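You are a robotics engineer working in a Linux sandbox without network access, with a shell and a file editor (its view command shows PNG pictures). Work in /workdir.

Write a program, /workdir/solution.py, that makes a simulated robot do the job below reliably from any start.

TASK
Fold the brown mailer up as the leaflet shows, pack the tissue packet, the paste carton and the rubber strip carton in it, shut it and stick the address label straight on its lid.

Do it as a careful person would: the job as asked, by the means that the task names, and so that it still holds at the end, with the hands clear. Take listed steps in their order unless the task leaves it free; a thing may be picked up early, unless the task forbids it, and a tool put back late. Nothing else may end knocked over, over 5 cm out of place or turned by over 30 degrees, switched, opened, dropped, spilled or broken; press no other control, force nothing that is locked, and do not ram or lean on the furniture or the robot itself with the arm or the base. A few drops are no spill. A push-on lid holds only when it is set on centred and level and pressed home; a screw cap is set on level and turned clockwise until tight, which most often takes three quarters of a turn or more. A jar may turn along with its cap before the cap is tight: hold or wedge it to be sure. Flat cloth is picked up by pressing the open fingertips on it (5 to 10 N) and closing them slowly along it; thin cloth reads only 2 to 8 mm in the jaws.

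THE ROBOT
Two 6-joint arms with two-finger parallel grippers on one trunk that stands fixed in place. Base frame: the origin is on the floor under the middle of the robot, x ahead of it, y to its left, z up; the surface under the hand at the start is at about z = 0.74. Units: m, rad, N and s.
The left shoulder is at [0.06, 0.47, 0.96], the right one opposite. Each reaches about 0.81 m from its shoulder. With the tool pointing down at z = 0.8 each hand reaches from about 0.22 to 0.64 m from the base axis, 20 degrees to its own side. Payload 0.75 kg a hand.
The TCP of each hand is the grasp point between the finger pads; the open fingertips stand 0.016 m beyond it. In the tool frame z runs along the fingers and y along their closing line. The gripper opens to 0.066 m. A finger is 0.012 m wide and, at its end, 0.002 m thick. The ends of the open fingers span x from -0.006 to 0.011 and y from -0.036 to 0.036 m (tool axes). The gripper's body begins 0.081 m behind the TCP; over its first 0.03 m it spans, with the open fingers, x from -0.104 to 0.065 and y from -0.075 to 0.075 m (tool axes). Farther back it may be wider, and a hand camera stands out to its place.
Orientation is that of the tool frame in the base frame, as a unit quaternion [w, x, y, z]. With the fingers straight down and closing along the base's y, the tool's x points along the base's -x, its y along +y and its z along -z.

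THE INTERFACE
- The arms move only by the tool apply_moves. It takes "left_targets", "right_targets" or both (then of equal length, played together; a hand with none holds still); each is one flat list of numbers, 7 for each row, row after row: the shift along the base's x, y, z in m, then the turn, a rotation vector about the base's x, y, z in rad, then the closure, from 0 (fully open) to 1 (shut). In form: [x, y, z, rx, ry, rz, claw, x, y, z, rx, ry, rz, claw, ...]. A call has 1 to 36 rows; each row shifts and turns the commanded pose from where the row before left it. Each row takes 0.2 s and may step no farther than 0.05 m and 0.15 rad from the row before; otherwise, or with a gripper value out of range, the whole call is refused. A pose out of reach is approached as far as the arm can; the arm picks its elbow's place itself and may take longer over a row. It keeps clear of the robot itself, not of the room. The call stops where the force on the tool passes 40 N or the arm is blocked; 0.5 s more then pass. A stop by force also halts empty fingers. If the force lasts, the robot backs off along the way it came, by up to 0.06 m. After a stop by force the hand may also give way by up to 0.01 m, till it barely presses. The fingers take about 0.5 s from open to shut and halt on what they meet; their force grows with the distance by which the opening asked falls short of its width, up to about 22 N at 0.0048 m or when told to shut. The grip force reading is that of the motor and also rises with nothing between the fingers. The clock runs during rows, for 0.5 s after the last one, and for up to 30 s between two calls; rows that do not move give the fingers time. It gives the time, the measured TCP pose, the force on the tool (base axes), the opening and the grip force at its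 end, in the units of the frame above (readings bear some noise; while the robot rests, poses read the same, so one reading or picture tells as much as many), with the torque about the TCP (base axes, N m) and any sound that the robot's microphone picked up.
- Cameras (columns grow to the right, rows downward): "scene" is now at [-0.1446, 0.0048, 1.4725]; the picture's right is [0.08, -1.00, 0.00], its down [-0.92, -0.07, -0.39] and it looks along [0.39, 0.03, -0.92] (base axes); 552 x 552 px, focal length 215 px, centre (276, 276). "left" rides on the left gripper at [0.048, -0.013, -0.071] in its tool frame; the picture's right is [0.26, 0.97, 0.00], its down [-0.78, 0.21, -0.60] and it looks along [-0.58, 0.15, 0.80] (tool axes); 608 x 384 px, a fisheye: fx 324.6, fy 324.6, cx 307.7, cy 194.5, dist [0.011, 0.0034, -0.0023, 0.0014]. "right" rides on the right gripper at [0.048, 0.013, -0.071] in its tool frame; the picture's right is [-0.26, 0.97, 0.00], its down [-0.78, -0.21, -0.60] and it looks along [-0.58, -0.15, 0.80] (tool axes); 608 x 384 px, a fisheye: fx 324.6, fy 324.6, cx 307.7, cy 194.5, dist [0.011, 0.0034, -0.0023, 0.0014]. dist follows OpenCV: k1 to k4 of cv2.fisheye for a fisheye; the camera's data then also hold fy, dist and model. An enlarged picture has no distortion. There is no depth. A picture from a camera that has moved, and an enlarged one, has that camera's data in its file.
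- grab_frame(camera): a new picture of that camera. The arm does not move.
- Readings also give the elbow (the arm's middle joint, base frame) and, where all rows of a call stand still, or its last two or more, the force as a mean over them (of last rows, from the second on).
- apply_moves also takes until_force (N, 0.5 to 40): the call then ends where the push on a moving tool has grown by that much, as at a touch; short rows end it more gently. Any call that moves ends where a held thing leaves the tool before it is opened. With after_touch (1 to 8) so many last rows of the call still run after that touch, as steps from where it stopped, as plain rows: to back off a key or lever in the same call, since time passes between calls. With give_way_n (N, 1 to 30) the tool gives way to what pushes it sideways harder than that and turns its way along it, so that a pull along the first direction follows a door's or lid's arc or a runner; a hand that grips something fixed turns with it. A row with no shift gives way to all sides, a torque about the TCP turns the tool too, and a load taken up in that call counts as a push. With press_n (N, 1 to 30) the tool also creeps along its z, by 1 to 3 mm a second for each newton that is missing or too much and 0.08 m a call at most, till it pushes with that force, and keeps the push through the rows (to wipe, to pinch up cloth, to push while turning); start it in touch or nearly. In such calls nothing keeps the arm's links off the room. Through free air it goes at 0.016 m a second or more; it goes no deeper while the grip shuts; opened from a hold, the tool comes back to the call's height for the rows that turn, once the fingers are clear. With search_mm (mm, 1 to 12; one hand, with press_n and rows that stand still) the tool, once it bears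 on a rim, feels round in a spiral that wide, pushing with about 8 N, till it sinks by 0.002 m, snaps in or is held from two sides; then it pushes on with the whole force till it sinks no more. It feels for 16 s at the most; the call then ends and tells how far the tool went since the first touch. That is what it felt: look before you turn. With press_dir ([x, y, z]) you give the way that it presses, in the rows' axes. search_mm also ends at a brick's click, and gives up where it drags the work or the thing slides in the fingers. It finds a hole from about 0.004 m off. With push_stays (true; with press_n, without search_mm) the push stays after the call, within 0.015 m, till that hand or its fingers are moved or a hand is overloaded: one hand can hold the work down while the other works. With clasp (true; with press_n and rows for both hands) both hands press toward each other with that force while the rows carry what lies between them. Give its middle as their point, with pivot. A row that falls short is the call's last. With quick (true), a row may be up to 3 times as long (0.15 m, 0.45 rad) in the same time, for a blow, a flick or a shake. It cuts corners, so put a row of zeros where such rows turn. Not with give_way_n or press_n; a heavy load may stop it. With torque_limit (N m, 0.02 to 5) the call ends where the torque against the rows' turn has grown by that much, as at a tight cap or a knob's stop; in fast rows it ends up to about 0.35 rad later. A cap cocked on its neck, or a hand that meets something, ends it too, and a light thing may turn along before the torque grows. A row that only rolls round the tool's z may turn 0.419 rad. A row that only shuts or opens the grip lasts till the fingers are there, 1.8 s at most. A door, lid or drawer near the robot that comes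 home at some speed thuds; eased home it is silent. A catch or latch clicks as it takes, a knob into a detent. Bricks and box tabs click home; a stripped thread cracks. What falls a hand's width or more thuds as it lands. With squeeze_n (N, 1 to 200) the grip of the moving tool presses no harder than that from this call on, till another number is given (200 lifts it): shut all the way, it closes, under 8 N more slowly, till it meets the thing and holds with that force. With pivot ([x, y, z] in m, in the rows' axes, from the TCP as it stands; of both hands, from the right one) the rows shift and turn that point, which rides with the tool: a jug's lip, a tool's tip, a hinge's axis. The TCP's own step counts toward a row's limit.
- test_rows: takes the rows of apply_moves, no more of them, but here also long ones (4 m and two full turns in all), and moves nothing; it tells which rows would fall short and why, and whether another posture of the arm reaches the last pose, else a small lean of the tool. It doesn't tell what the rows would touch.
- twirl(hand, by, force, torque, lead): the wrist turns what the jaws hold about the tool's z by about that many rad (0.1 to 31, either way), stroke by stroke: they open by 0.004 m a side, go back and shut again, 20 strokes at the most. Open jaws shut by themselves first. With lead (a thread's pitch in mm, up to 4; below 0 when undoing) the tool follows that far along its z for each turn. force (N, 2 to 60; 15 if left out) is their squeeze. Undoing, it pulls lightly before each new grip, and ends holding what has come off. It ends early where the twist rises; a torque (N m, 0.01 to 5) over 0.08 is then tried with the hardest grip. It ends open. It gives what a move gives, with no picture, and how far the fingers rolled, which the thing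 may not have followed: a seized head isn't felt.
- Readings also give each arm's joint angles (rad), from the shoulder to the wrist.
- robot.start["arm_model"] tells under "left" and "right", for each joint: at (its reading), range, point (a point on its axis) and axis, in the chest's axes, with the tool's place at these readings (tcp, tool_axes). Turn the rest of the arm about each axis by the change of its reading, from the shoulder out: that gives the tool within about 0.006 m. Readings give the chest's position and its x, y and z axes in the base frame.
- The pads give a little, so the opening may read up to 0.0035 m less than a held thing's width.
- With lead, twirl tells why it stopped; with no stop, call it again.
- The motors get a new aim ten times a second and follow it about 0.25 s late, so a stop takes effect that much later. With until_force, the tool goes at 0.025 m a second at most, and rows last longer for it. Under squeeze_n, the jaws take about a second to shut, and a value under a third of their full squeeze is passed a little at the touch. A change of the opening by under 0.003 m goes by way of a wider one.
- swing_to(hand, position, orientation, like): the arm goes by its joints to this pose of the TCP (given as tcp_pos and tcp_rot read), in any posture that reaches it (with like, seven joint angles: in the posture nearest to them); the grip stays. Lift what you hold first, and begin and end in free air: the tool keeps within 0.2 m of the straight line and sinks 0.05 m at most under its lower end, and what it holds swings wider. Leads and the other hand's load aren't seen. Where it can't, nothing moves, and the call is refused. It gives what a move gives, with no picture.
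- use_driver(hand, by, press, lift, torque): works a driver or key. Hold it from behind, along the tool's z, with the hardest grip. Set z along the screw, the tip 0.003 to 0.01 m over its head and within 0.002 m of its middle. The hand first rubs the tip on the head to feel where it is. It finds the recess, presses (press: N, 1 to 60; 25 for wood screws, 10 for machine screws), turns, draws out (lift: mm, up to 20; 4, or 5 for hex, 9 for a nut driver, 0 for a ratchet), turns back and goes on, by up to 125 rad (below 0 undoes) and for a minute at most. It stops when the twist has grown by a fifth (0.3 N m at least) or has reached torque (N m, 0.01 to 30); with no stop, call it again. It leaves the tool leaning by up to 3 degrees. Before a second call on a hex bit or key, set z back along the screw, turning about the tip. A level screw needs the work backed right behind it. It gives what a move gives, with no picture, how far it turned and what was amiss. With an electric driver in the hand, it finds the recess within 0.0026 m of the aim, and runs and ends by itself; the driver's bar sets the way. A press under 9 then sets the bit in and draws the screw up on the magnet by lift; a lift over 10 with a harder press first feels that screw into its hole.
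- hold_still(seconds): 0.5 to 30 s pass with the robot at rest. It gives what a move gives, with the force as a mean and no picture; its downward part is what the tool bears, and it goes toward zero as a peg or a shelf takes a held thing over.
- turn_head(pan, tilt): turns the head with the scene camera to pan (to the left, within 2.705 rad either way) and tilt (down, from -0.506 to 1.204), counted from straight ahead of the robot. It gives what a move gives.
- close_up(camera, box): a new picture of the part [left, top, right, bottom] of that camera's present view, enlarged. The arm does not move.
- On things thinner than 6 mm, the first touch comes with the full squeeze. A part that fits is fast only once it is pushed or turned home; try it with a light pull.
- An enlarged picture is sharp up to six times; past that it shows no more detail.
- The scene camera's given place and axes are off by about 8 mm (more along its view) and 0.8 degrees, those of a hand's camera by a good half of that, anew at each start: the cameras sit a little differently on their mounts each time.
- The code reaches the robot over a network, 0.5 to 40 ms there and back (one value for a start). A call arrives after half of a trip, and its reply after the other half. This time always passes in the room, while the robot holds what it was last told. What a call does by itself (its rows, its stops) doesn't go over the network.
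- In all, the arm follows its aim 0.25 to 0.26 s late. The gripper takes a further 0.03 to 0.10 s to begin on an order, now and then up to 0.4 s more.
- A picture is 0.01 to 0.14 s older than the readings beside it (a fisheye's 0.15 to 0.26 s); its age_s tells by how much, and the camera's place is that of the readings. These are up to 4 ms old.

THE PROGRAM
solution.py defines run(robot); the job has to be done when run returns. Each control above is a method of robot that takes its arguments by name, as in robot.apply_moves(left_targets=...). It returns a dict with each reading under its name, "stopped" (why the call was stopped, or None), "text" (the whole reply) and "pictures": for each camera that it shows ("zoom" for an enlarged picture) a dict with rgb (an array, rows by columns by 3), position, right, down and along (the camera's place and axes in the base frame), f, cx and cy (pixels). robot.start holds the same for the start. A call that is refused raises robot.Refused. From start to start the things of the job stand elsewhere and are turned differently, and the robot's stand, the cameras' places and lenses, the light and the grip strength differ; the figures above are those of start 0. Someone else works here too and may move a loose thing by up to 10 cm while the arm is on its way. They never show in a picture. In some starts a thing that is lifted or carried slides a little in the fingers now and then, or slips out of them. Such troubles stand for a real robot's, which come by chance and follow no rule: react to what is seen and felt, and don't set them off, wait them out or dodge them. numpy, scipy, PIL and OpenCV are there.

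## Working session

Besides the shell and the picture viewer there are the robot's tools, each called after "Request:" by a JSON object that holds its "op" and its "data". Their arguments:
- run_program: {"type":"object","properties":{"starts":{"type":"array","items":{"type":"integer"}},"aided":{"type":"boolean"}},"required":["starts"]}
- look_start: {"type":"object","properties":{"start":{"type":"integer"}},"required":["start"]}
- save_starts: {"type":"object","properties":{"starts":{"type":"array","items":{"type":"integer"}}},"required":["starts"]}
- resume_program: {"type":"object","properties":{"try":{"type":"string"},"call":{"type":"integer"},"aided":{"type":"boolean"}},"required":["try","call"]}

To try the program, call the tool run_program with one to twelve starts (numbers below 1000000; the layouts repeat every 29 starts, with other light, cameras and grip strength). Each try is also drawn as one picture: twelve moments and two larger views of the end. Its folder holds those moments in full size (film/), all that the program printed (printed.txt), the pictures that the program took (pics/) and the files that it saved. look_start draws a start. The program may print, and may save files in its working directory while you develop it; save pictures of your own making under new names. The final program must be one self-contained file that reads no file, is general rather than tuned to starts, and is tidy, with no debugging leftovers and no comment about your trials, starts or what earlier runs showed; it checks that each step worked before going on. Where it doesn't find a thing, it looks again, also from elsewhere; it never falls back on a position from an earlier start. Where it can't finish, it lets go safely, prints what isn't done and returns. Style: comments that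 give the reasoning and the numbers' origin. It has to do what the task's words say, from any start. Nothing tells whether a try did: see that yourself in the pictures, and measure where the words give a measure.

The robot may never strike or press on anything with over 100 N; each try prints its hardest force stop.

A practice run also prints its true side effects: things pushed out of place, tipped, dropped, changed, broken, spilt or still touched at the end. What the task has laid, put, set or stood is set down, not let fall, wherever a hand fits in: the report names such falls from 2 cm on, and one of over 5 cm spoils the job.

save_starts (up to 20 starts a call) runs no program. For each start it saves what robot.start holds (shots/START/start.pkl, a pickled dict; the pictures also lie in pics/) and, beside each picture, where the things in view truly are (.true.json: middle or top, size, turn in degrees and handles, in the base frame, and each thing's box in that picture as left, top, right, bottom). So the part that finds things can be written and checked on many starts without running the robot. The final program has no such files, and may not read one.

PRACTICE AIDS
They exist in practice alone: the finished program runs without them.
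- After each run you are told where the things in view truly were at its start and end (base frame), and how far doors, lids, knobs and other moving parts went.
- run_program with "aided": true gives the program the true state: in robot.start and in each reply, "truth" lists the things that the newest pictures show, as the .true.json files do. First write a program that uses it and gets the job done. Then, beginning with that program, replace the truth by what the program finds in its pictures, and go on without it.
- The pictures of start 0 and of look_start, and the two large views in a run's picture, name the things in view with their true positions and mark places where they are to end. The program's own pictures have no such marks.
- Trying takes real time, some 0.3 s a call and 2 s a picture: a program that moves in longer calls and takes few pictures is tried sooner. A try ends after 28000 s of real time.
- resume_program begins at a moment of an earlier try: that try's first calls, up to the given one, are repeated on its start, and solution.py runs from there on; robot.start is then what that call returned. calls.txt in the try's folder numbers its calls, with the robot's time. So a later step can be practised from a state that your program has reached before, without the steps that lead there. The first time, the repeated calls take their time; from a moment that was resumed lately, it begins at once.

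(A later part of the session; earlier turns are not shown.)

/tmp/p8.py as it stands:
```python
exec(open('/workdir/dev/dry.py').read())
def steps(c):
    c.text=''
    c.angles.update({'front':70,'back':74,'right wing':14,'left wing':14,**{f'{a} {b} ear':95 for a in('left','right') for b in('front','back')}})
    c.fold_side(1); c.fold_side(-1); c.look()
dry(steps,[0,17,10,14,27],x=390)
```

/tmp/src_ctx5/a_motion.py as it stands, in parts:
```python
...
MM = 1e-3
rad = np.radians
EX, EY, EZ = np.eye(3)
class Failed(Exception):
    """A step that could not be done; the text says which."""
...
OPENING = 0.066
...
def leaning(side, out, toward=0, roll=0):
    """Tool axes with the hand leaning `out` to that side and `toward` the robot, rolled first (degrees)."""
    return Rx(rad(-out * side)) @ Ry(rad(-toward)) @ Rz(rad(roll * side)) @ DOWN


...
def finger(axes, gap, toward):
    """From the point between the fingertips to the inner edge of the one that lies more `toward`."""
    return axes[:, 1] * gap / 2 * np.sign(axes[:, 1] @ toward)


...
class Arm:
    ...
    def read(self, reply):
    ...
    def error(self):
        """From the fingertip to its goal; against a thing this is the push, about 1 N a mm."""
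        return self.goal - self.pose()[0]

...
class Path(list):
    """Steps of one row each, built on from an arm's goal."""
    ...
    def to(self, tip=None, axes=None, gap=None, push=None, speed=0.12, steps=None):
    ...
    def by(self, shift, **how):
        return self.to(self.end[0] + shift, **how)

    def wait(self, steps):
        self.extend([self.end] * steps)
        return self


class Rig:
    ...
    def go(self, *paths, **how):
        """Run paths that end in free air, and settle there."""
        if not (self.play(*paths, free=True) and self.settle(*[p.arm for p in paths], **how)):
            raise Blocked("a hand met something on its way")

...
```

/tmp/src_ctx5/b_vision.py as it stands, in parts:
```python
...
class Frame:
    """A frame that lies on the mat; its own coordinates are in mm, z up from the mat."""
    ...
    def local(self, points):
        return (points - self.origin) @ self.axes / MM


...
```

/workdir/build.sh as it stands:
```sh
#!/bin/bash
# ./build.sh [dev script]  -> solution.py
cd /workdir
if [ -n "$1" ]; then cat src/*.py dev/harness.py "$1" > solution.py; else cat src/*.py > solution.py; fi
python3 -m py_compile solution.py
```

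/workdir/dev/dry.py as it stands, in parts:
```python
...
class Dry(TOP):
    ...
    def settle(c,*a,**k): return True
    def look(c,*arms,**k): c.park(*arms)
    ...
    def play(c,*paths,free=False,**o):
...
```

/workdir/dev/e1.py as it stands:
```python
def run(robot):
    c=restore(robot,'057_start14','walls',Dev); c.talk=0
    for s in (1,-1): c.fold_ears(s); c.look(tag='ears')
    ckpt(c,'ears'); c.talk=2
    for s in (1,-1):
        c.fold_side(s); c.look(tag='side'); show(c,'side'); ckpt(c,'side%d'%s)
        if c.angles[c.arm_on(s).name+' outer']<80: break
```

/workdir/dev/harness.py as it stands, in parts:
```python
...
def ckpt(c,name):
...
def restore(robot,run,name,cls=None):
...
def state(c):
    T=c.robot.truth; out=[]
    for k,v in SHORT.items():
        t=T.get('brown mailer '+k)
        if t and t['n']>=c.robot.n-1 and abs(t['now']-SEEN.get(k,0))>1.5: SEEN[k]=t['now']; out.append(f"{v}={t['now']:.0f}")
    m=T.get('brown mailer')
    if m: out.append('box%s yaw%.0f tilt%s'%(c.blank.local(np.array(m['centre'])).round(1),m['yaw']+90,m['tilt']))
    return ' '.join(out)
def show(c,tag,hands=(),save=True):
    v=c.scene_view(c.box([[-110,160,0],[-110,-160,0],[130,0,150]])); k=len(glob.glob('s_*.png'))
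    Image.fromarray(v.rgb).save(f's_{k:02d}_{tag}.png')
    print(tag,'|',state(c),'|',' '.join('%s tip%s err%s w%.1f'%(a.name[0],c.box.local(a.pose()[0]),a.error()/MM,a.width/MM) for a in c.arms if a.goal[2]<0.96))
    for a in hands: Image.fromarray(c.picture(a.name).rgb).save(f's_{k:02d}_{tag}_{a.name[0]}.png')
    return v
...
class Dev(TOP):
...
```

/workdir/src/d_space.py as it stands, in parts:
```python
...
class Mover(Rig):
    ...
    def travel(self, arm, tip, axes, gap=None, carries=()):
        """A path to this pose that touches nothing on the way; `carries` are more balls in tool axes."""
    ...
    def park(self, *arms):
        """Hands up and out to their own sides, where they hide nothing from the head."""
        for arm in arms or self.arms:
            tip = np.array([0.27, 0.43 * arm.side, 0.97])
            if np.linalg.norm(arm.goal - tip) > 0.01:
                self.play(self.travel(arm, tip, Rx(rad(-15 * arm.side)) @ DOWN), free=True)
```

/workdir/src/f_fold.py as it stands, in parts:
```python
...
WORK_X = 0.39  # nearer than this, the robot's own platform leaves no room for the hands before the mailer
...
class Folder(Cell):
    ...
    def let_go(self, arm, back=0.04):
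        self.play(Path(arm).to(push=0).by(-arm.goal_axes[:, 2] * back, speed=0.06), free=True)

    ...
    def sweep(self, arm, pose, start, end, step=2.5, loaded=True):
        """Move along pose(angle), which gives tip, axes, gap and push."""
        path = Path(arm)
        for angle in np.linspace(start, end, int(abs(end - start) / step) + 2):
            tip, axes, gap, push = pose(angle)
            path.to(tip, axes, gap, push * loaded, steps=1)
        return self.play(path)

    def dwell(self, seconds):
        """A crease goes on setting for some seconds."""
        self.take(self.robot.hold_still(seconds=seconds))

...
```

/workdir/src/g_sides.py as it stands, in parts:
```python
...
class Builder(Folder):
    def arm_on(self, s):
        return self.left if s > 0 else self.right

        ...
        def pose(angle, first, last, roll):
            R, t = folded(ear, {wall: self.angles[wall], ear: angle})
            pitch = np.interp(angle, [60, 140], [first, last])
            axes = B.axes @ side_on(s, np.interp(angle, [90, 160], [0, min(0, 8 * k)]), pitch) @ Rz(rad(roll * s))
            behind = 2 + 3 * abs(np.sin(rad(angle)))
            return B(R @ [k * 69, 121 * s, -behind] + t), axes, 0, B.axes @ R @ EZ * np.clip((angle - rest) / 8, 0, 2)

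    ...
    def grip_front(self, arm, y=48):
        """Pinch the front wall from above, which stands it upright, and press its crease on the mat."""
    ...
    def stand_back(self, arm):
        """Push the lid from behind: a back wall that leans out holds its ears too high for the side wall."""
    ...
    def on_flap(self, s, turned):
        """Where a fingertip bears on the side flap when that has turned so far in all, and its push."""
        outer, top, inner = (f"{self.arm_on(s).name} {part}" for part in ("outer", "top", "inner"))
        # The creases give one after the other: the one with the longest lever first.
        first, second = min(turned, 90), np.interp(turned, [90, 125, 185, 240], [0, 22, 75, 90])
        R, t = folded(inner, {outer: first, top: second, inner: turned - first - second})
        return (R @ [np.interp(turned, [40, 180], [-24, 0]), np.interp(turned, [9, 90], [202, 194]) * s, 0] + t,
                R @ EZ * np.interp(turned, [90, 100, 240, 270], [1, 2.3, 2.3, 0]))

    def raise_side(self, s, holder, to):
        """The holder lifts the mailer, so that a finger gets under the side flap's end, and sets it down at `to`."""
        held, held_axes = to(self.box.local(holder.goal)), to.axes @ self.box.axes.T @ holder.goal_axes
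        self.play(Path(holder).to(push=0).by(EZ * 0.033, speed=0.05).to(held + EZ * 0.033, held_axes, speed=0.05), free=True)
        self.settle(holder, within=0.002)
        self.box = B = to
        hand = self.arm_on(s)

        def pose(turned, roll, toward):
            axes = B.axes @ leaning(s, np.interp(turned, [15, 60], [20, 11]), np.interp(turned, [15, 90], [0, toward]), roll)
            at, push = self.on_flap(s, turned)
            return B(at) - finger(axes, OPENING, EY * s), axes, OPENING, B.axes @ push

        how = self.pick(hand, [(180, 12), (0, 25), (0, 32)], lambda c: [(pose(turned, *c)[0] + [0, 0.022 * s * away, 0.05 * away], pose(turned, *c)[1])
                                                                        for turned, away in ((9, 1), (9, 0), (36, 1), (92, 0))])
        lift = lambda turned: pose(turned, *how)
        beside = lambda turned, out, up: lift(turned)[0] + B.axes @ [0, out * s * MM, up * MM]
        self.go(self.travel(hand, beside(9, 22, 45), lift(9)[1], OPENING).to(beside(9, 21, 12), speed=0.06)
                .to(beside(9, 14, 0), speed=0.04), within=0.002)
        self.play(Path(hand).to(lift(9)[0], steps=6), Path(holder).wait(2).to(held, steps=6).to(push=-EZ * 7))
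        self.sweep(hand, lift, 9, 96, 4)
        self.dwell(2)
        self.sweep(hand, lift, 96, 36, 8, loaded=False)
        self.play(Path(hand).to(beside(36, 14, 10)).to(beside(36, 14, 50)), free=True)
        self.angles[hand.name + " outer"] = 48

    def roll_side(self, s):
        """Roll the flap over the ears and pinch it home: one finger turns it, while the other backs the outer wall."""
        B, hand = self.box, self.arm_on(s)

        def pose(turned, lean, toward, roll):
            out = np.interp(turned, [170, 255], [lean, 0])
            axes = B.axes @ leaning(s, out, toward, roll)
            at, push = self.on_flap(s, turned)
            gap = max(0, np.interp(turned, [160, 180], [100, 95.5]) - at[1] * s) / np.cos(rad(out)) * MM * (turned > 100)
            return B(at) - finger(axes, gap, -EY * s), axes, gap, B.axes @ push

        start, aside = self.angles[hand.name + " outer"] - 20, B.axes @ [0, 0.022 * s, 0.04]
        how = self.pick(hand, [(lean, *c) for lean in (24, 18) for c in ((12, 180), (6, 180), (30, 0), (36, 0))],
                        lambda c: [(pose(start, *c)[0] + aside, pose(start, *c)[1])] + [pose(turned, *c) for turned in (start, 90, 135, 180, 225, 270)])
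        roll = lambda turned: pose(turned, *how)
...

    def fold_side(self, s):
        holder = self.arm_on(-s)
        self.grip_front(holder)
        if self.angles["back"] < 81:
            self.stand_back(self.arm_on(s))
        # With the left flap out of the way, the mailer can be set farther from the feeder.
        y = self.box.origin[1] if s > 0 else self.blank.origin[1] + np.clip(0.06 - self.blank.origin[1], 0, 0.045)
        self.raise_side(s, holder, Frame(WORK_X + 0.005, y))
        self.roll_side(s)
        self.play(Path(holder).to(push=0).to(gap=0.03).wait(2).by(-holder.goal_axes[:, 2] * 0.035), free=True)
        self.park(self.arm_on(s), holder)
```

```bash
cd /workdir; python3 - <<'E'
s=open('src/g_sides.py').read()
i=s.index('    def raise_side'); j=s.index('    def fold_side')
s=s[:i]+'''    def raise_side(self, s, holder, to):
        """The holder lifts the mailer, so that a finger gets under the side flap's end, and sets it down at `to`."""
        held, held_axes = to(self.box.local(holder.goal)), to.axes @ self.box.axes.T @ holder.goal_axes
        self.play(Path(holder).to(push=0).by(EZ * 0.033, speed=0.05).to(held + EZ * 0.033, held_axes, speed=0.05), free=True)
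        self.settle(holder, within=0.002)
        self.box = B = to
        hand = self.arm_on(s)

        def lift(turned):
            axes = B.axes @ leaning(s, np.interp(turned, [15, 60], [20, 11]), np.interp(turned, [15, 90], [2, 15]))
            at, push = self.on_flap(s, turned)
            return B(at) - finger(axes, OPENING, EY * s), axes, OPENING, B.axes @ push

        beside = lambda turned, out, up: lift(turned)[0] + B.axes @ [0, out * s * MM, up * MM]
        self.go(self.travel(hand, beside(9, 22, 45), lift(9)[1], OPENING).to(beside(9, 21, 12), speed=0.06)
                .to(beside(9, 14, 0), speed=0.04), within=0.002)
        self.play(Path(hand).to(lift(9)[0], steps=6), Path(holder).wait(2).to(held, steps=6).to(push=-EZ * 7))
        self.sweep(hand, lift, 9, 96, 4)
        self.dwell(2)
        self.sweep(hand, lift, 96, 36, 8, loaded=False)
        self.play(Path(hand).to(beside(36, 14, 10)).to(beside(36, 14, 50)), free=True)
        self.angles[hand.name + " outer"] = 48

    def roll_side(self, s):
        """Roll the flap over the ears and pinch it home: one finger turns it, while the other backs the outer wall."""
        B, hand = self.box, self.arm_on(s)

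        def roll(turned):
            # The hand leans toward the robot as it sinks, which keeps its camera off the lid.
            out = np.interp(turned, [175, 255], [21, 0])
            axes = B.axes @ leaning(s, out, np.interp(turned, [170, 250], [12, 30]))
            at, push = self.on_flap(s, turned)
            gap = max(0, np.interp(turned, [160, 180], [100, 95.5]) - at[1] * s) / np.cos(rad(out)) * MM * (turned > 100)
            return B(at) - finger(axes, gap, -EY * s), axes, gap, B.axes @ push

        start = self.angles[hand.name + " outer"] - 20
        tip, axes = roll(start)[:2]
        self.go(self.travel(hand, tip + B.axes @ [0, 0.022 * s, 0.04], axes, 0).by(B.axes @ [0, -0.012 * s, -0.035]).to(tip), within=0.003)
        for a, b in ((start, 90), (90, 135), (135, 165), (165, 190), (190, 215), (215, 245), (245, 268)):
            self.sweep(hand, roll, a, b, 4)
        self.play(Path(hand).to(gap=0).wait(5))
        self.angles.update({f"{hand.name} {part}": 90 for part in ("outer", "top", "inner")})
        self.play(Path(hand).to(gap=0.03).wait(2).by(-hand.goal_axes[:, 2] * 0.055), free=True)

'''+s[j:]
open('src/g_sides.py','w').write(s)
E
time python3 /tmp/p8.py 2>&1 | grep -v '^$' | cut -c1-600; ./build.sh dev/e1.py
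```

```text
0 158s 
17 159s 
10 160s 
14 160s stand_back:1170 l ease=0.33 q[-0.7  0.9  0.6 -0.6  0.9 -0.6] x1000
27 157s 
real	0m18.395s
user	0m18.428s
sys	0m0.068s
```

Request:
{"op": "resume_program", "data": {"try": "057_start14", "call": 106, "aided": true}}

```text
start 14: the program ran to its end; ended at 517 s after 75 calls; force stops 0; side effects: none; picture: runs/063_start14/film.png
truly, at the start (base frame, m): brown mailer middle [0.391, -0.117, 0.75], turned -90.0 degrees; tissue packet middle [0.559, 0.278, 0.757], turned 71.0 degrees; brown mailer inside top [0.395, -0.117, 0.752], turned -90.0 degrees; paste carton middle [0.428, 0.303, 0.758], turned -174.0 degrees; rubber strip carton middle [0.442, 0.24, 0.757], turned 36.0 degrees; address label middle [0.461, -0.437, 0.824], turned -90.0 degrees; brown mailer front wall middle [0.314, -0.116, 0.75], turned to 0.0 degrees (shut 90.0, open 0.0); brown mailer right front ear middle [0.315, -0.227, 0.75], turned to -0.0 degrees (shut 90.0, open 0.0); brown mailer right outer wall middle [0.39, -0.239, 0.75], turned to 0.0 degrees (shut 90.0, open 0.0); brown mailer left front ear middle [0.316, -0.006, 0.75], turned to -0.0 degrees (shut 90.0, open 0.0); brown mailer left inner wall middle [0.392, 0.069, 0.75], turned to -0.0 degrees (shut 90.0, open 0.0); brown mailer back wall middle [0.467, -0.117, 0.75], turned to -0.0 degrees (shut 90.0, open 0.0); packing board middle [0.463, -0.117, 0.744], turned -90.0 degrees; brown mailer right wall top middle [0.39, -0.272, 0.75], turned to -0.0 degrees (shut 90.0, open 0.0); brown mailer left wall top middle [0.392, 0.038, 0.75], turned to -0.0 degrees (shut 90.0, open 0.0); brown mailer left outer wall middle [0.391, 0.006, 0.75], turned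 to 0.0 degrees (shut 90.0, open 0.0)
truly, at the end (base frame, m): brown mailer middle [0.388, -0.111, 0.75], turned -88.0 degrees; tissue packet middle [0.56, 0.279, 0.757], turned 71.0 degrees; brown mailer inside top [0.392, -0.111, 0.752], turned -88.0 degrees; paste carton middle [0.428, 0.304, 0.758], turned -174.0 degrees; rubber strip carton middle [0.442, 0.24, 0.757], turned 36.0 degrees; address label middle [0.461, -0.437, 0.824], turned -90.0 degrees; brown mailer right inner wall middle [0.394, -0.297, 0.751], turned to -0.0 degrees (shut 90.0, open 0.0); brown mailer right wall top middle [0.393, -0.266, 0.751], turned to -0.0 degrees (shut 90.0, open 0.0); brown mailer right front ear middle [0.36, -0.203, 0.781], turned to 88.0 degrees (shut 90.0, open 0.0); brown mailer right lid wing middle [0.462, -0.212, 0.852], turned to -2.9 degrees (shut 90.0, open 0.0); label feeder middle [0.522, -0.437, 0.786], turned -90.0 degrees; brown mailer right outer wall middle [0.392, -0.234, 0.751], turned to 0.1 degrees (shut 90.0, open 0.0); brown mailer right back ear middle [0.425, -0.201, 0.782], turned to 86.8 degrees (shut 90.0, open 0.0); brown mailer front wall middle [0.337, -0.113, 0.779], turned to 82.0 degrees (shut 90.0, open 0.0); brown mailer tuck flap middle [0.472, -0.108, 0.922], turned to 1.3 degrees (shut 90.0, open 0.0); brown mailer lid middle [0.458, -0.109, 0.852], turned to 0.8 degrees (shut 90.0, open 0.0)
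truly, parts that move: brown mailer front wall turns from 90 (shut) to 0 (open) degrees: 0 at the start, 0 to 93 on the way, 82 at the end; brown mailer right front ear turns from 90 (shut) to 0 (open) degrees: -0 at the start, -1 to 149.9 on the way, 88 at the end; brown mailer right outer wall turns from 90 (shut) to 0 (open) degrees: 0 at the start, 0 to 0.1 on the way, 0.1 at the end; brown mailer left front ear turns from 90 (shut) to 0 (open) degrees: -0 at the start, -8.8 to 144.2 on the way, 84.4 at the end; brown mailer left inner wall turns from 90 (shut) to 0 (open) degrees: -0 at the start, -0 to 3.9 on the way, 0.1 at the end; brown mailer back wall turns from 90 (shut) to 0 (open) degrees: -0 at the start, -0 to 84.3 on the way, 77.4 at the end; brown mailer right wall top turns from 90 (shut) to 0 (open) degrees: -0 at the start, -0 to -0 on the way, -0 at the end; brown mailer left wall top turns from 90 (shut) to 0 (open) degrees: -0 at the start, -0.1 to 4.2 on the way, -0.1 at the end
.6 6.8 1. ] yaw7 tilt0
CKPT ears call 149 t=415.4
     r [-58.  -47.3  40. ] F[ 0.2 -2.   4.9] B=76 box[9.6 6.8 1. ] yaw7 tilt0
     r [-52.  -48.   43.4] F[-2.6 -3.1  1. ] box[9.6 6.8 1. ] yaw7 tilt0
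     r [-49.3 -48.3  43.4] F[ 1.6  1.6 -8.8] F=93 box[5.7 4.7 1. ] yaw8 tilt0
     l [131.1  43.5 160.4] F[ 0.3  1.2 -0. ] box[5.7 4.7 1. ] yaw8 tilt0
     l [134.5  46.2 160.4] F[-1.1  0.7  1. ] box[5.7 4.7 1. ] yaw8 tilt0
     l [134.3  46.  162.6] F[-0.7  0.1  1. ] box[5.7 4.7 1. ] yaw8 tilt0
     l [ 86.5  46.5 224.9] F[ 0.  -0.2 -1.2] B=84 rw=-3 box[6.6 5.7 1. ] yaw8 tilt0
     r [-67.7 -40.9  76.3] F[ 1.5  2.  -2.2] F=71 B=79 box[-10.3   3.3  18. ] yaw1 tilt20
    route left 3 0.0s
     l [-24.5 183.5  28.7] F[0.  0.3 0.2] lfe=84 lbe=84 box[-10.3   3.3  18. ] yaw1 tilt20
     l [-21.3 172.4  26.4] F[ 0.  -2.8 -0.9] r [-47.5 -50.5  43.4] F[-0.6  0.9 -7.2] F=91 lo=5 lt=4 li=4 box[-7.3  2.4  1. ] yaw1 tilt0
     l [-16.2  53.5 111. ] F[-0.5  0.8 -0.4] box[-7.3  3.4  2. ] yaw1 tilt0
     l [-23.2 147.6  73.3] F[-0.4 -0.8 -0.5] lo=0 lt=-0 li=0 box[-7.3  3.4  2. ] yaw1 tilt0
     l [-22.1 161.6 124.9] F[-0.3 -1.5 -1.6] box[-7.3  3.4  2. ] yaw1 tilt0
    route left 3 0.0s
     l [-26.3 189.9  47.1] F[0.7 1.2 1.3] box[-7.3  3.4  2. ] yaw1 tilt0
     l [-21.6 186.8  54.6] F[ 0.3 -1.9 -2.5] box[-7.3  3.4  2. ] yaw1 tilt0
     l [-23.6 188.2  48.9] F[-0.9  0.9  1.3] box[-7.3  3.4  2. ] yaw1 tilt0
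     l [-16.3  91.4 104.2] F[-0.2  0.4 -0.3] box[-7.3  3.4  2. ] yaw1 tilt0
     l [-9.5 80.3 81.8] F[-0.5  0.5 -0.1] box[-7.3  4.4  2. ] yaw1 tilt0
     l [-5.5 75.5 59.5] F[-0.3  0.5 -0.1] box[-7.3  4.4  2. ] yaw1 tilt0
     l [-1.5 75.9 43. ] F[-1.3  2.7  1.3] box[-7.3  4.4  2. ] yaw1 tilt0
     l [ 0.2 78.5 31.3] F[ 0.   0.3 -0.9] box[-7.3  4.4  2. ] yaw1 tilt0
     l [ 0.4 85.5 24.3] F[0.3 0.8 0.3] box[-7.3  4.4  2. ] yaw1 tilt0
     l [-1.4 90.9 21. ] F[-0.8  1.3  2. ] box[-7.3  4.4  2. ] yaw1 tilt0
     l [-3.6 88.1 21.5] F[-0.3  2.5  2. ] box[-8.4  6.4  2. ] yaw1 tilt0
     l [-28.   90.1  67.8] F[-1.   1.   0.9] F=89 B=77 box[-8.4  6.4  1. ] yaw2 tilt0
     r [-45.7 -68.3  72.9] F[ 0.   1.6 -0.4] F=82 box[-8.4  6.4  1. ] yaw2 tilt0
    route left 3 0.0s
     l [-127.3  540.9  225.1] F[ 4.6 -0.8 -7.9] box[-8.4  6.4  1. ] yaw2 tilt0
     r [-124.2 -317.6  222.9] F[ 0.1 -0.  -2.7] box[-8.4  6.4  1. ] yaw2 tilt0
side rw=-3 F=82 B=77 Lid=1 Tk=1 lfe=84 lbe=83 rfe=88 rbe=87 [-8.4  6.4  1. ] yaw2 tilt0
side | box[-8.4  6.4  1. ] yaw2 tilt0 | 
CKPT side1 call 181 t=517.4
```

```bash
cd /workdir; python3 - <<'E'
s=open('src/g_sides.py').read()
s=s.replace("np.interp(turned, [9, 90], [202, 194]) * s, 0]","194 * s, 0]")
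s=s.replace("""        self.go(self.travel(hand, beside(9, 22, 45), lift(9)[1], OPENING).to(beside(9, 21, 12), speed=0.06)
                .to(beside(9, 14, 0), speed=0.04), within=0.002)
        self.play(Path(hand).to(lift(9)[0], steps=6), Path(holder).wait(2).to(held, steps=6).to(push=-EZ * 7))
""","""        self.go(self.travel(hand, beside(9, 31, 45), lift(9)[1], OPENING).to(beside(9, 30, 12), speed=0.06)
                .to(beside(9, 25, -2), speed=0.04), within=0.002)
        self.play(Path(hand).to(lift(9)[0], steps=8), Path(holder).wait(5).to(held, steps=6).to(push=-EZ * 7))
""")
i=s.index('    def fold_side')
s=s[:i]+'''    def fold_side(self, s):
        hand, holder = self.arm_on(s), self.arm_on(-s)
        self.grip_front(holder)
        # With the left flap out of the way, the mailer can be set farther from the feeder.
        y = self.box.origin[1] if s > 0 else self.blank.origin[1] + np.clip(0.06 - self.blank.origin[1], 0, 0.045)
        self.raise_side(s, holder, Frame(WORK_X + 0.005, y))
        self.look(hand)
        if self.angles[hand.name + " outer"] < 30:
            raise Failed("flap")
        if self.angles["back"] < 82:
            self.stand_back(hand)
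        self.roll_side(s)
        self.play(Path(holder).to(push=0).to(gap=0.03).wait(2).by(-holder.goal_axes[:, 2] * 0.035), free=True)
        self.park(hand, holder)
'''
open('src/g_sides.py','w').write(s)
E
cat > dev/e1.py <<'E'
def run(robot):
    c=restore(robot,'063_start14','ears',Dev); c.talk=1
    for s in (1,-1):
        c.fold_side(s); c.look(tag='side'); show(c,'side'); ckpt(c,'side%d'%s)
        if c.angles[c.arm_on(s).name+' outer']<80: break
E
./build.sh dev/e1.py
```

```text
(no output)
```

Request:
{"op": "resume_program", "data": {"try": "063_start14", "call": 149, "aided": true}}

```text
start 14: the program ran to its end; ended at 521 s after 33 calls; force stops 0; side effects: none; picture: runs/064_start14/film.png
truly, at the start (base frame, m): brown mailer middle [0.391, -0.117, 0.75], turned -90.0 degrees; tissue packet middle [0.559, 0.278, 0.757], turned 71.0 degrees; brown mailer inside top [0.395, -0.117, 0.752], turned -90.0 degrees; paste carton middle [0.428, 0.303, 0.758], turned -174.0 degrees; rubber strip carton middle [0.442, 0.24, 0.757], turned 36.0 degrees; address label middle [0.461, -0.437, 0.824], turned -90.0 degrees; brown mailer front wall middle [0.314, -0.116, 0.75], turned to 0.0 degrees (shut 90.0, open 0.0); brown mailer right front ear middle [0.315, -0.227, 0.75], turned to -0.0 degrees (shut 90.0, open 0.0); brown mailer right outer wall middle [0.39, -0.239, 0.75], turned to 0.0 degrees (shut 90.0, open 0.0); brown mailer left front ear middle [0.316, -0.006, 0.75], turned to -0.0 degrees (shut 90.0, open 0.0); brown mailer left inner wall middle [0.392, 0.069, 0.75], turned to -0.0 degrees (shut 90.0, open 0.0); brown mailer back wall middle [0.467, -0.117, 0.75], turned to -0.0 degrees (shut 90.0,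 open 0.0); packing board middle [0.463, -0.117, 0.744], turned -90.0 degrees; brown mailer right wall top middle [0.39, -0.272, 0.75], turned to -0.0 degrees (shut 90.0, open 0.0); brown mailer left wall top middle [0.392, 0.038, 0.75], turned to -0.0 degrees (shut 90.0, open 0.0); brown mailer left outer wall middle [0.391, 0.006, 0.75], turned to 0.0 degrees (shut 90.0, open 0.0)
truly, at the end (base frame, m): brown mailer middle [0.39, -0.114, 0.75], turned -89.0 degrees; tissue packet middle [0.56, 0.279, 0.757], turned 71.0 degrees; brown mailer inside top [0.394, -0.113, 0.752], turned -89.0 degrees; paste carton middle [0.428, 0.304, 0.758], turned -174.0 degrees; rubber strip carton middle [0.442, 0.24, 0.757], turned 36.0 degrees; address label middle [0.461, -0.437, 0.824], turned -90.0 degrees; brown mailer right inner wall middle [0.392, -0.3, 0.752], turned to -0.0 degrees (shut 90.0, open 0.0); brown mailer right wall top middle [0.392, -0.268, 0.751], turned to -0.0 degrees (shut 90.0, open 0.0); brown mailer right lid wing middle [0.452, -0.216, 0.853], turned to -3.0 degrees (shut 90.0, open 0.0); brown mailer right front ear middle [0.36, -0.204, 0.781], turned to 88.0 degrees (shut 90.0, open 0.0); label feeder middle [0.522, -0.437, 0.786], turned -90.0 degrees; brown mailer right outer wall middle [0.392, -0.236, 0.751], turned to 0.7 degrees (shut 90.0, open 0.0); brown mailer right back ear middle [0.422, -0.204, 0.78], turned to 86.8 degrees (shut 90.0, open 0.0); brown mailer tuck flap middle [0.456, -0.113, 0.925], turned to 1.4 degrees (shut 90.0, open 0.0); brown mailer front wall middle [0.339, -0.114, 0.779], turned to 82.0 degrees (shut 90.0, open 0.0); brown mailer lid middle [0.449, -0.113, 0.854], turned to 0.8 degrees (shut 90.0, open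 0.0)
truly, parts that move: brown mailer front wall turns from 90 (shut) to 0 (open) degrees: 0 at the start, 0 to 92.5 on the way, 82 at the end; brown mailer right front ear turns from 90 (shut) to 0 (open) degrees: -0 at the start, -1 to 149.9 on the way, 88 at the end; brown mailer right outer wall turns from 90 (shut) to 0 (open) degrees: 0 at the start, 0 to 0.7 on the way, 0.7 at the end; brown mailer left front ear turns from 90 (shut) to 0 (open) degrees: -0 at the start, -8.8 to 144.2 on the way, 84.4 at the end; brown mailer left inner wall turns from 90 (shut) to 0 (open) degrees: -0 at the start, -0 to 110.3 on the way, 61.3 at the end; brown mailer back wall turns from 90 (shut) to 0 (open) degrees: -0 at the start, -0 to 84.3 on the way, 83.2 at the end; brown mailer right wall top turns from 90 (shut) to 0 (open) degrees: -0 at the start, -0 to -0 on the way, -0 at the end; brown mailer left wall top turns from 90 (shut) to 0 (open) degrees: -0 at the start, -0 to 93.4 on the way, 53.5 at the end
     r [-50.  -48.6  42.9] F[ 2.6  2.8 -9.4] F=92 B=76 rfe=88 rbe=87 rw=25 box[5.7 4.7 1. ] yaw8 tilt0
     l [-20.7 167.7  25.2] F[-0.7 -3.5 -0.3] r [-46.3 -51.7  42.9] F[-1.5  0.8 -8.1] lfe=84 lbe=84 lo=4 lt=8 li=8 box[-6.3  1.4  1. ] yaw1 tilt0
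     l [-15.3  55.5 113.4] F[ 0.2 -1.6 -1.7] F=91 lfe=89 lbe=87 lo=82 box[-6.3  1.4  1. ] yaw1 tilt0
     l [-24.7 144.1  69.9] F[ 1.7 -3.1 -2. ] lfe=86 lbe=84 lo=43 lt=1 li=1 box[-6.3  1.4  2. ] yaw1 tilt0
look rw=25 F=90 B=75 lfe=86 lbe=84 lo=43 lt=1 li=1 rfe=88 rbe=87 [-6.3  2.4  2. ] yaw1 tilt0
     l [ 88.1  43.6 218.3] F[-2.4  2.2  1.9] B=84 rw=-3 box[-6.3  2.4  1. ] yaw1 tilt0
    route left 3 0.0s
     l [-15.5  91.9 103.9] F[-2.   2.5  1.2] lfe=89 lbe=89 lo=86 lt=5 li=4 box[-6.3  3.4  1. ] yaw1 tilt0
     l [-9.8 79.  83.9] F[-0.2  1.4 -0.7] lo=90 lt=31 li=12 box[-6.3  3.4  1. ] yaw1 tilt0
     l [-5.8 74.4 62.7] F[ 0.6  0.5 -1.4] lt=62 box[-6.3  3.4  1. ] yaw1 tilt0
     l [-1.8 73.5 46.2] F[-0.   1.4 -0.9] lo=88 lt=92 li=10 box[-6.3  3.4  1. ] yaw1 tilt0
     l [-0.1 75.8 36. ] F[ 0.6  1.2 -1.5] li=34 box[-6.3  3.4  1. ] yaw1 tilt0
     l [-0.2 81.6 28.8] F[-0.6  3.1 -0.2] li=64 box[-6.3  3.4  1. ] yaw1 tilt0
     l [-1.3 83.8 29.5] F[ 0.5  2.1 -0.9] lt=76 li=96 box[-6.3  3.4  2. ] yaw1 tilt1
     l [-0.9 85.5 29.8] F[ 0.7  1.3 -0.7] lo=90 lt=70 li=110 box[-6.3  3.4  2. ] yaw1 tilt1
    route left 3 0.0s
side rw=-3 F=82 B=83 Lid=1 Tk=1 lfe=84 lbe=84 lo=51 lt=54 li=61 rfe=88 rbe=87 ro=1 [-6.3  3.4  1. ] yaw1 tilt0
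side | box[-6.3  3.4  1. ] yaw1 tilt0 | 
CKPT side1 call 182 t=521.3
```

```bash
cd /workdir; python3 - <<'E'
s=open('src/g_sides.py').read()
i=s.index('    def roll_side'); j=s.index('    def fold_side')
s=s[:i]+'''    def over_flap(self, s, turned):
        """The hand's pose with one finger turning the side flap, while the other backs the outer wall."""
        # The hand leans toward the robot as it sinks, which keeps its camera off the lid.
        B, out = self.box, np.interp(turned, [175, 255], [21, 0])
        axes = B.axes @ leaning(s, out, np.interp(turned, [170, 250], [12, 30]))
        at, push = self.on_flap(s, turned)
        gap = max(0, np.interp(turned, [160, 180], [100, 95.5]) - at[1] * s) / np.cos(rad(out)) * MM * (turned > 100)
        return B(at) - finger(axes, gap, -EY * s), axes, gap, B.axes @ push

    def roll_side(self, s):
        """Roll the flap over the ears and pinch it home."""
        B, hand = self.box, self.arm_on(s)
        roll, start = lambda turned: self.over_flap(s, turned), self.angles[hand.name + " outer"] - 20
        tip, axes = roll(start)[:2]
        self.go(self.travel(hand, tip + B.axes @ [0, 0.022 * s, 0.04], axes, 0).by(B.axes @ [0, -0.012 * s, -0.035]).to(tip), within=0.003)
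        self.sweep(hand, roll, start, 215, 4)
        self.hook(s)
        self.sweep(hand, roll, 215, 268, 4)
        self.play(Path(hand).to(gap=0).wait(5))
        self.angles.update({f"{hand.name} {part}": 90 for part in ("outer", "top", "inner")})
        self.play(Path(hand).to(gap=0.03).wait(2).by(-hand.goal_axes[:, 2] * 0.055), free=True)

'''+s[j:]
s=s.replace("[90, 125, 185, 240], [0, 22, 75, 90]","[90, 105, 192], [0, 8, 90]")
open('src/g_sides.py','w').write(s)
E
cat > dev/e1.py <<'E'
def rep(c,h,tag):
    T=c.robot.truth; a=[T['brown mailer %s %s'%(h.name,k)]['now'] for k in('outer wall','wall top','inner wall')]
    print(tag,np.round(a),'tip',c.box.local(h.pose()[0]),'err',h.error()/MM,'lag',(h.loaded_q-h.q)*1000,'w %.1f'%(h.width/MM),state(c))
def hook(c,s):
    ckpt(c,'215'); h=c.arm_on(s); roll=lambda t:c.over_flap(s,t); rep(c,h,215)
    for a,b in((215,235),(235,245),(245,252),(252,260),(260,268)):
        c.sweep(h,roll,a,b,4); rep(c,h,b)
    show(c,'268',[c.left,c.right])
    c.play(Path(h).to(gap=0.008).wait(3)); rep(c,h,'gap8')
    c.play(Path(h).to(push=-EZ*6).wait(3)); rep(c,h,'6N')
    c.play(Path(h).to(push=-EZ*11).wait(3)); rep(c,h,'11N')
    c.play(Path(h).to(gap=0).wait(3)); rep(c,h,'shut')
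    c.play(Path(h).to(push=-EZ*14).wait(3)); rep(c,h,'14N')
    show(c,'end',[c.left,c.right])
    c.play(Path(h).to(push=0).to(gap=0.03).wait(3)); rep(c,h,'open')
    raise SystemExit
Dev.hook=hook
def run(robot):
    c=restore(robot,'063_start14','ears',Dev); c.talk=0
    c.fold_side(1)
E
./build.sh dev/e1.py
```

```text
(no output)
```

Request:
{"op": "resume_program", "data": {"try": "063_start14", "call": 149, "aided": true}}

```text
start 14: the program ran to its end; ended at 516 s after 39 calls; force stops 0; side effects: parcel front is still touched; picture: runs/065_start14/film.png
truly, at the start (base frame, m): brown mailer middle [0.391, -0.117, 0.75], turned -90.0 degrees; tissue packet middle [0.559, 0.278, 0.757], turned 71.0 degrees; brown mailer inside top [0.395, -0.117, 0.752], turned -90.0 degrees; paste carton middle [0.428, 0.303, 0.758], turned -174.0 degrees; rubber strip carton middle [0.442, 0.24, 0.757], turned 36.0 degrees; address label middle [0.461, -0.437, 0.824], turned -90.0 degrees; brown mailer front wall middle [0.314, -0.116, 0.75], turned to 0.0 degrees (shut 90.0, open 0.0); brown mailer right front ear middle [0.315, -0.227, 0.75], turned to -0.0 degrees (shut 90.0, open 0.0); brown mailer right outer wall middle [0.39, -0.239, 0.75], turned to 0.0 degrees (shut 90.0, open 0.0); brown mailer left front ear middle [0.316, -0.006, 0.75], turned to -0.0 degrees (shut 90.0, open 0.0); brown mailer left inner wall middle [0.392, 0.069, 0.75], turned to -0.0 degrees (shut 90.0, open 0.0); brown mailer back wall middle [0.467, -0.117, 0.75], turned to -0.0 degrees (shut 90.0, open 0.0); packing board middle [0.463, -0.117, 0.744], turned -90.0 degrees; brown mailer right wall top middle [0.39, -0.272, 0.75], turned to -0.0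 degrees (shut 90.0, open 0.0); brown mailer left wall top middle [0.392, 0.038, 0.75], turned to -0.0 degrees (shut 90.0, open 0.0); brown mailer left outer wall middle [0.391, 0.006, 0.75], turned to 0.0 degrees (shut 90.0, open 0.0)
truly, at the end (base frame, m): brown mailer middle [0.39, -0.112, 0.751], turned -89.0 degrees; tissue packet middle [0.56, 0.279, 0.757], turned 71.0 degrees; brown mailer inside top [0.394, -0.112, 0.752], turned -89.0 degrees; paste carton middle [0.428, 0.304, 0.758], turned -174.0 degrees; rubber strip carton middle [0.442, 0.241, 0.757], turned 36.0 degrees; address label middle [0.461, -0.437, 0.824], turned -90.0 degrees; brown mailer left wall top middle [0.388, -0.022, 0.809], turned to 80.1 degrees (shut 90.0, open 0.0); brown mailer left inner wall middle [0.388, -0.026, 0.782], turned to 99.1 degrees (shut 90.0, open 0.0); brown mailer left outer wall middle [0.388, -0.019, 0.78], turned to 89.6 degrees (shut 90.0, open 0.0); brown mailer left front ear middle [0.361, -0.023, 0.778], turned to 89.4 degrees (shut 90.0, open 0.0); brown mailer left back ear middle [0.418, -0.022, 0.78], turned to 89.4 degrees (shut 90.0, open 0.0); brown mailer right front ear middle [0.364, -0.204, 0.778], turned to 88.0 degrees (shut 90.0, open 0.0); brown mailer front wall middle [0.342, -0.113, 0.779], turned to 89.6 degrees (shut 90.0, open 0.0); brown mailer left lid wing middle [0.444, -0.009, 0.854], turned to 0.6 degrees (shut 90.0, open 0.0); brown mailer right back ear middle [0.421, -0.203, 0.78], turned to 86.8 degrees (shut 90.0, open 0.0); brown mailer right outer wall middle [0.392, -0.235, 0.751], turned to 0.6 degrees (shut 90.0, open 0.0)
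truly, parts that move: brown mailer front wall turns from 90 (shut) to 0 (open) degrees: 0 at the start, 0 to 91.9 on the way, 89.6 at the end; brown mailer right front ear turns from 90 (shut) to 0 (open) degrees: -0 at the start, -0 to 88.1 on the way, 88 at the end; brown mailer right outer wall turns from 90 (shut) to 0 (open) degrees: 0 at the start, 0 to 0.6 on the way, 0.6 at the end; brown mailer left front ear turns from 90 (shut) to 0 (open) degrees: -0 at the start, -0 to 89.9 on the way, 89.4 at the end; brown mailer left inner wall turns from 90 (shut) to 0 (open) degrees: -0 at the start, -0 to 111 on the way, 99.1 at the end; brown mailer back wall turns from 90 (shut) to 0 (open) degrees: -0 at the start, -0 to 84.3 on the way, 84.2 at the end; brown mailer right wall top turns from 90 (shut) to 0 (open) degrees: -0 at the start, -0 to -0 on the way, -0 at the end; brown mailer left wall top turns from 90 (shut) to 0 (open) degrees: -0 at the start, -0 to 94.6 on the way, 80.1 at the end
look rw=25 F=91 B=75 lfe=86 lbe=84 lo=44 lt=1 li=1 rfe=88 rbe=87 [-6.3  2.4  1. ] yaw1 tilt0
CKPT 215 call 171 t=491.0
215 [90. 93. 36.] tip [ 0.9 76.  35.2] err [-0.9 -0.4  0.8] lag [ 2.8  7.8  5.9 -4.8  3.4  7.3] w 40.8 lfe=89 lbe=89 lo=90 lt=93 li=36 box[-6.3  4.4  1. ] yaw1 tilt0
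235 [90. 94. 56.] tip [ 1.6 81.2 29.6] err [-1.6 -1.3 -0.4] lag [ 3.9  8.   4.9 -8.4  0.2 12.1] w 31.9 li=56 box[-6.3  4.4  1. ] yaw1 tilt0
245 [89. 95. 63.] tip [ 1.6 82.2 28.6] err [-1.6  0.3 -1.9] lag [ 2.3  7.7  5.9 -0.6  3.6  8.7] w 26.4 lt=95 li=63 box[-6.3  4.4  1. ] yaw1 tilt0
252 [89. 94. 67.] tip [ 0.8 82.2 28.3] err [-0.9  2.3 -3. ] lag [ 3.5  7.6  2.9 -2.8  9.8 11. ] w 22.1 li=67 box[-6.3  4.4  1. ] yaw1 tilt0
260 [89. 91. 72.] tip [-0.4 82.7 28. ] err [ 0.3  4.3 -3.9] lag [4.7 3.7 9.8 1.7 3.9 9.7] w 18.9 lt=91 li=72 box[-6.4  5.4  2. ] yaw1 tilt0
268 [89. 78. 92.] tip [-0.7 84.6 29.2] err [ 0.6  4.9 -5.8] lag [ 5.5  6.2  6.1 -4.   2.8 22.6] w 15.2 lt=78 li=92 box[-6.4  5.4  2. ] yaw1 tilt1
268 | box[-6.4  5.4  2. ] yaw1 tilt1 | l tip[-0.7 84.6 29.2] err[ 0.6  4.9 -5.8] w15.2 r tip[-48.9 -43.8  42.5] err[0.4 0.  0.4] w2.1
gap8 [ 90.  69. 111.] tip [-0.2 87.  29.2] err [ 0.2  2.5 -5.8] lag [ 2.3  9.9  0.5  0.   0.8 15.6] w 8.5 lt=69 li=111 box[-6.3  4.4  2. ] yaw1 tilt0
6N [ 90.  70. 110.] tip [ 0.7 87.  29.4] err [-0.7  2.4 -6. ] lag [  1.5  39.3   1.9 -16.9   7.9  18.5] w 8.6 box[-6.3  4.4  1. ] yaw1 tilt0
11N [ 90.  72. 109.] tip [ 0.7 87.1 29.4] err [-0.8  2.3 -6. ] lag [  2.1  61.6   8.7 -27.1   6.3  17.5] w 8.6 lt=72 li=109 box[-6.3  4.4  1. ] yaw1 tilt0
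shut [ 90.  73. 107.] tip [ 0.8 87.2 29.1] err [-0.9  2.2 -5.7] lag [  1.9  60.9   9.  -27.1   6.3  17.5] w 8.7 lt=73 li=107 box[-6.3  4.4  1. ] yaw1 tilt0
14N [ 90.  79. 102.] tip [ 0.8 87.3 28.8] err [-0.9  2.1 -5.4] lag [  1.6  75.1  10.8 -32.    8.6  20.5] w 8.7 lt=79 li=102 box[-6.3  4.4  1. ] yaw1 tilt0
end | box[-6.3  4.4  1. ] yaw1 tilt0 | l tip[ 0.8 87.3 28.8] err[-0.9  2.1 -5.4] w8.7 r tip[-48.7 -43.8  42.5] err[ 0.2 -0.1  0.4] w2.1
open [90. 80. 99.] tip [ 1.  86.5 29.6] err [-1.   3.  -6.2] lag [ 1.3  9.4  0.5 -5.   4.4 11.6] w 29.7 li=99 box[-6.4  5.4  2. ] yaw1 tilt0
```

```bash
cd /workdir; python3 - <<'E'
s=open('src/g_sides.py').read()
s=s.replace("np.interp(turned, [175, 255], [21, 0])","np.interp(turned, [175, 255], [21, 7])")
i=s.index('        self.sweep(hand, roll, start, 215, 4)'); j=s.index('    def fold_side')
s=s[:i]+'''        self.sweep(hand, roll, start, 268, 4)
        self.seat_tab(s)

    def seat_tab(self, s):
        """The tab rides up on the floor. Tilting the shut jaws shears it down into its slot; a press from above sends it home."""
        B, hand = self.box, self.arm_on(s)
        self.play(Path(hand).to(gap=0).wait(3))
        self.rep(hand, 'shut')
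        self.play(Path(hand).to(hand.pose()[0], push=-EZ * 10).to(axes=B.axes @ leaning(s, -5, 30), steps=6).wait(2))
        self.rep(hand, 'tilt')
        self.angles.update({f"{hand.name} {part}": 90 for part in ("outer", "top", "inner")})
        self.play(Path(hand).to(push=0).to(B(0, 89.5 * s, 30), B.axes @ leaning(s, 0, 30), 0.03).wait(2).to(B(-15, 89.5 * s, 72)), free=True)
        self.rep(hand, 'open')
        # The open fingers lie along the wall: the tips' whole width crosses its 10 mm top.
        self.go(Path(hand).to(B(0, 88 * s, 70), B.axes @ leaning(s, 8, 22), 0))
        self.play(Path(hand).to(B(0, 88 * s, 62), speed=0.02).to(push=-EZ * 12).wait(2))
        self.rep(hand, 'press')
        self.let_go(hand, 0.02)
        self.rep(hand, 'off')

'''+s[j:]
open('src/g_sides.py','w').write(s)
E
cat > dev/e1.py <<'E'
def rep(c,h,tag):
    T=c.robot.truth; a=[T['brown mailer %s %s'%(h.name,k)]['now'] for k in('outer wall','wall top','inner wall')]
    print(tag,np.round(a),'tip',c.box.local(h.pose()[0]),'err',h.error()/MM,'w %.1f'%(h.width/MM),state(c),[l[:80] for l in c.text.split('\n') if not l.startswith(('left','right','chest','head','t:','truth'))])
Dev.rep=rep
def run(robot):
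    c=restore(robot,'065_start14','215',Dev); c.talk=0; s=1; h=c.left; holder=c.right
    c.sweep(h,lambda t:c.over_flap(s,t),215,268,4); c.seat_tab(s)
    c.play(Path(holder).to(push=0).to(gap=0.03).wait(2).by(-holder.goal_axes[:, 2] * 0.035), free=True)
    c.look(tag='left'); show(c,'left'); ckpt(c,'left')
    c.fold_side(-1); c.look(tag='right'); show(c,'right'); ckpt(c,'right')
E
./build.sh dev/e1.py
```

```text
(no output)
```

Request:
{"op": "resume_program", "data": {"try": "065_start14", "call": 171, "aided": true}}

```text
start 14: the program ran to its end; ended at 622 s after 46 calls; force stops 0; side effects: none; picture: runs/066_start14/film.png
truly, at the start (base frame, m): brown mailer middle [0.391, -0.117, 0.75], turned -90.0 degrees; tissue packet middle [0.559, 0.278, 0.757], turned 71.0 degrees; brown mailer inside top [0.395, -0.117, 0.752], turned -90.0 degrees; paste carton middle [0.428, 0.303, 0.758], turned -174.0 degrees; rubber strip carton middle [0.442, 0.24, 0.757], turned 36.0 degrees; address label middle [0.461, -0.437, 0.824], turned -90.0 degrees; brown mailer front wall middle [0.314, -0.116, 0.75], turned to 0.0 degrees (shut 90.0, open 0.0); brown mailer right front ear middle [0.315, -0.227, 0.75], turned to -0.0 degrees (shut 90.0, open 0.0); brown mailer right outer wall middle [0.39, -0.239, 0.75], turned to 0.0 degrees (shut 90.0, open 0.0); brown mailer left front ear middle [0.316, -0.006, 0.75], turned to -0.0 degrees (shut 90.0, open 0.0); brown mailer left inner wall middle [0.392, 0.069, 0.75], turned to -0.0 degrees (shut 90.0, open 0.0); brown mailer back wall middle [0.467, -0.117, 0.75], turned to -0.0 degrees (shut 90.0, open 0.0); packing board middle [0.463, -0.117, 0.744], turned -90.0 degrees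; brown mailer right wall top middle [0.39, -0.272, 0.75], turned to -0.0 degrees (shut 90.0, open 0.0); brown mailer left wall top middle [0.392, 0.038, 0.75], turned to -0.0 degrees (shut 90.0, open 0.0); brown mailer left outer wall middle [0.391, 0.006, 0.75], turned to 0.0 degrees (shut 90.0, open 0.0)
truly, at the end (base frame, m): brown mailer middle [0.389, -0.072, 0.75], turned -92.0 degrees; tissue packet middle [0.56, 0.278, 0.757], turned 71.0 degrees; brown mailer inside top [0.393, -0.072, 0.752], turned -92.0 degrees; paste carton middle [0.428, 0.303, 0.758], turned -174.0 degrees; rubber strip carton middle [0.442, 0.24, 0.757], turned 36.0 degrees; address label middle [0.461, -0.437, 0.824], turned -90.0 degrees; brown mailer right wall top middle [0.385, -0.202, 0.798], turned to 52.2 degrees (shut 90.0, open 0.0); label feeder middle [0.522, -0.437, 0.786], turned -90.0 degrees; brown mailer right inner wall middle [0.385, -0.177, 0.814], turned to 50.8 degrees (shut 90.0, open 0.0); brown mailer right lid wing middle [0.443, -0.177, 0.854], turned to -2.5 degrees (shut 90.0, open 0.0); brown mailer right outer wall middle [0.385, -0.184, 0.773], turned to 49.4 degrees (shut 90.0, open 0.0); brown mailer right front ear middle [0.358, -0.162, 0.779], turned to 88.2 degrees (shut 90.0, open 0.0); brown mailer right back ear middle [0.415, -0.164, 0.78], turned to 86.9 degrees (shut 90.0, open 0.0); brown mailer tuck flap middle [0.451, -0.074, 0.925], turned to 1.3 degrees (shut 90.0, open 0.0); brown mailer lid middle [0.445, -0.074, 0.854], turned to 0.9 degrees (shut 90.0, open 0.0); bare wing panel middle [0.439, -0.745, 0.753], turned 90.0 degrees
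truly, parts that move: brown mailer front wall turns from 90 (shut) to 0 (open) degrees: 0 at the start, 0 to 91.9 on the way, 87.5 at the end; brown mailer right front ear turns from 90 (shut) to 0 (open) degrees: -0 at the start, -0 to 91.7 on the way, 88.2 at the end; brown mailer right outer wall turns from 90 (shut) to 0 (open) degrees: 0 at the start, -4.4 to 90.5 on the way, 49.4 at the end; brown mailer left front ear turns from 90 (shut) to 0 (open) degrees: -0 at the start, -0 to 89.9 on the way, 89.4 at the end; brown mailer left inner wall turns from 90 (shut) to 0 (open) degrees: -0 at the start, -0 to 101.1 on the way, 95.4 at the end; brown mailer back wall turns from 90 (shut) to 0 (open) degrees: -0 at the start, -0 to 84.4 on the way, 84.4 at the end; brown mailer right wall top turns from 90 (shut) to 0 (open) degrees: -0 at the start, -0 to 90.6 on the way, 52.2 at the end; brown mailer left wall top turns from 90 (shut) to 0 (open) degrees: -0 at the start, -0 to 92.9 on the way, 83.8 at the end
shut [ 89.  72. 101.] tip [-1.1 84.7 28.5] err [ 1.   4.8 -5.9] w 11.8 F=90 lfe=89 rfe=88 lbe=89 rbe=87 lo=89 lt=72 li=101 box[-6.3  4.4  2. ] yaw1 tilt0 []
   SOUND 174 heard: click
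tilt [90. 82. 98.] tip [-0.6 87.5 27.1] err [-0.5 -2.9  1.4] w 9.3 lt=82 li=98 box[-6.3  4.4  1. ] yaw1 tilt0 ['heard: click']
open [90. 81. 98.] tip [-13.7  89.1  72.8] err [-1.3  0.3 -0.8] w 29.8 box[-6.3  4.4  1. ] yaw1 tilt0 []
press [90. 83. 97.] tip [-0.4 89.  60.7] err [ 0.4 -1.   1.3] w 0.0 li=97 box[-6.3  4.4  1. ] yaw1 tilt0 []
off [90. 84. 95.] tip [-9.4 92.4 80.4] err [ 1.9 -1.8 -0.1] w 0.0 lt=84 box[-6.3  4.4  1. ] yaw1 tilt0 []
left rw=-3 F=89 B=84 Lid=1 Tk=1 lfe=89 lbe=89 lo=90 lt=84 li=95 rfe=88 rbe=87 ro=1 [-6.3  4.4  1. ] yaw1 tilt0
left | box[-6.3  4.4  1. ] yaw1 tilt0 | 
CKPT left call 184 t=524.5
look rw=-3 F=89 B=84 Lid=1 Tk=1 lfe=89 lbe=89 lo=90 lt=84 li=95 rfe=88 rbe=87 ro=42 rt=1 ri=1 [-8.3 47.4  2. ] yaw-2 tilt0
shut [89. 88. 77.] tip [  1.4 -86.8  26.7] err [-1.5 -2.6 -4.1] w 17.0 F=88 rbe=89 ro=89 rt=88 ri=77 box[-8.3 46.4  1. ] yaw-2 tilt0 []
tilt [90. 82. 84.] tip [  1.3 -86.   25.1] err [ 0.1 -0.8  1.7] w 18.3 rfe=92 rbe=91 ro=90 rt=82 ri=84 box[-8.3 46.4  1. ] yaw-2 tilt0 []
open [59. 54. 53.] tip [-13.3 -92.4  72.2] err [-1.6  2.9 -0.2] w 30.2 rfe=88 rbe=87 ro=59 rt=54 ri=53 box[-7.3 46.4  2. ] yaw-1 tilt0 []
press [48. 56. 65.] tip [  0.5 -88.5  61.8] err [-0.5  0.5  0.2] w 0.0 ro=48 ri=65 box[-7.3 46.4  1. ] yaw-1 tilt0 []
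off [49. 52. 51.] tip [ -7.7 -88.4  81.4] err [ 0.1 -2.2 -1.1] w 0.0 ro=49 rt=52 ri=51 box[-7.3 46.4  1. ] yaw-1 tilt0 []
right rw=-2 F=88 B=85 Lid=1 Tk=1 lfe=89 lbe=89 lo=90 lt=84 li=95 rfe=88 rbe=87 ro=49 rt=52 ri=51 [-8.3 45.4  1. ] yaw-2 tilt0
right | box[-8.3 45.4  1. ] yaw-2 tilt0 | 
CKPT right call 217 t=621.8
```

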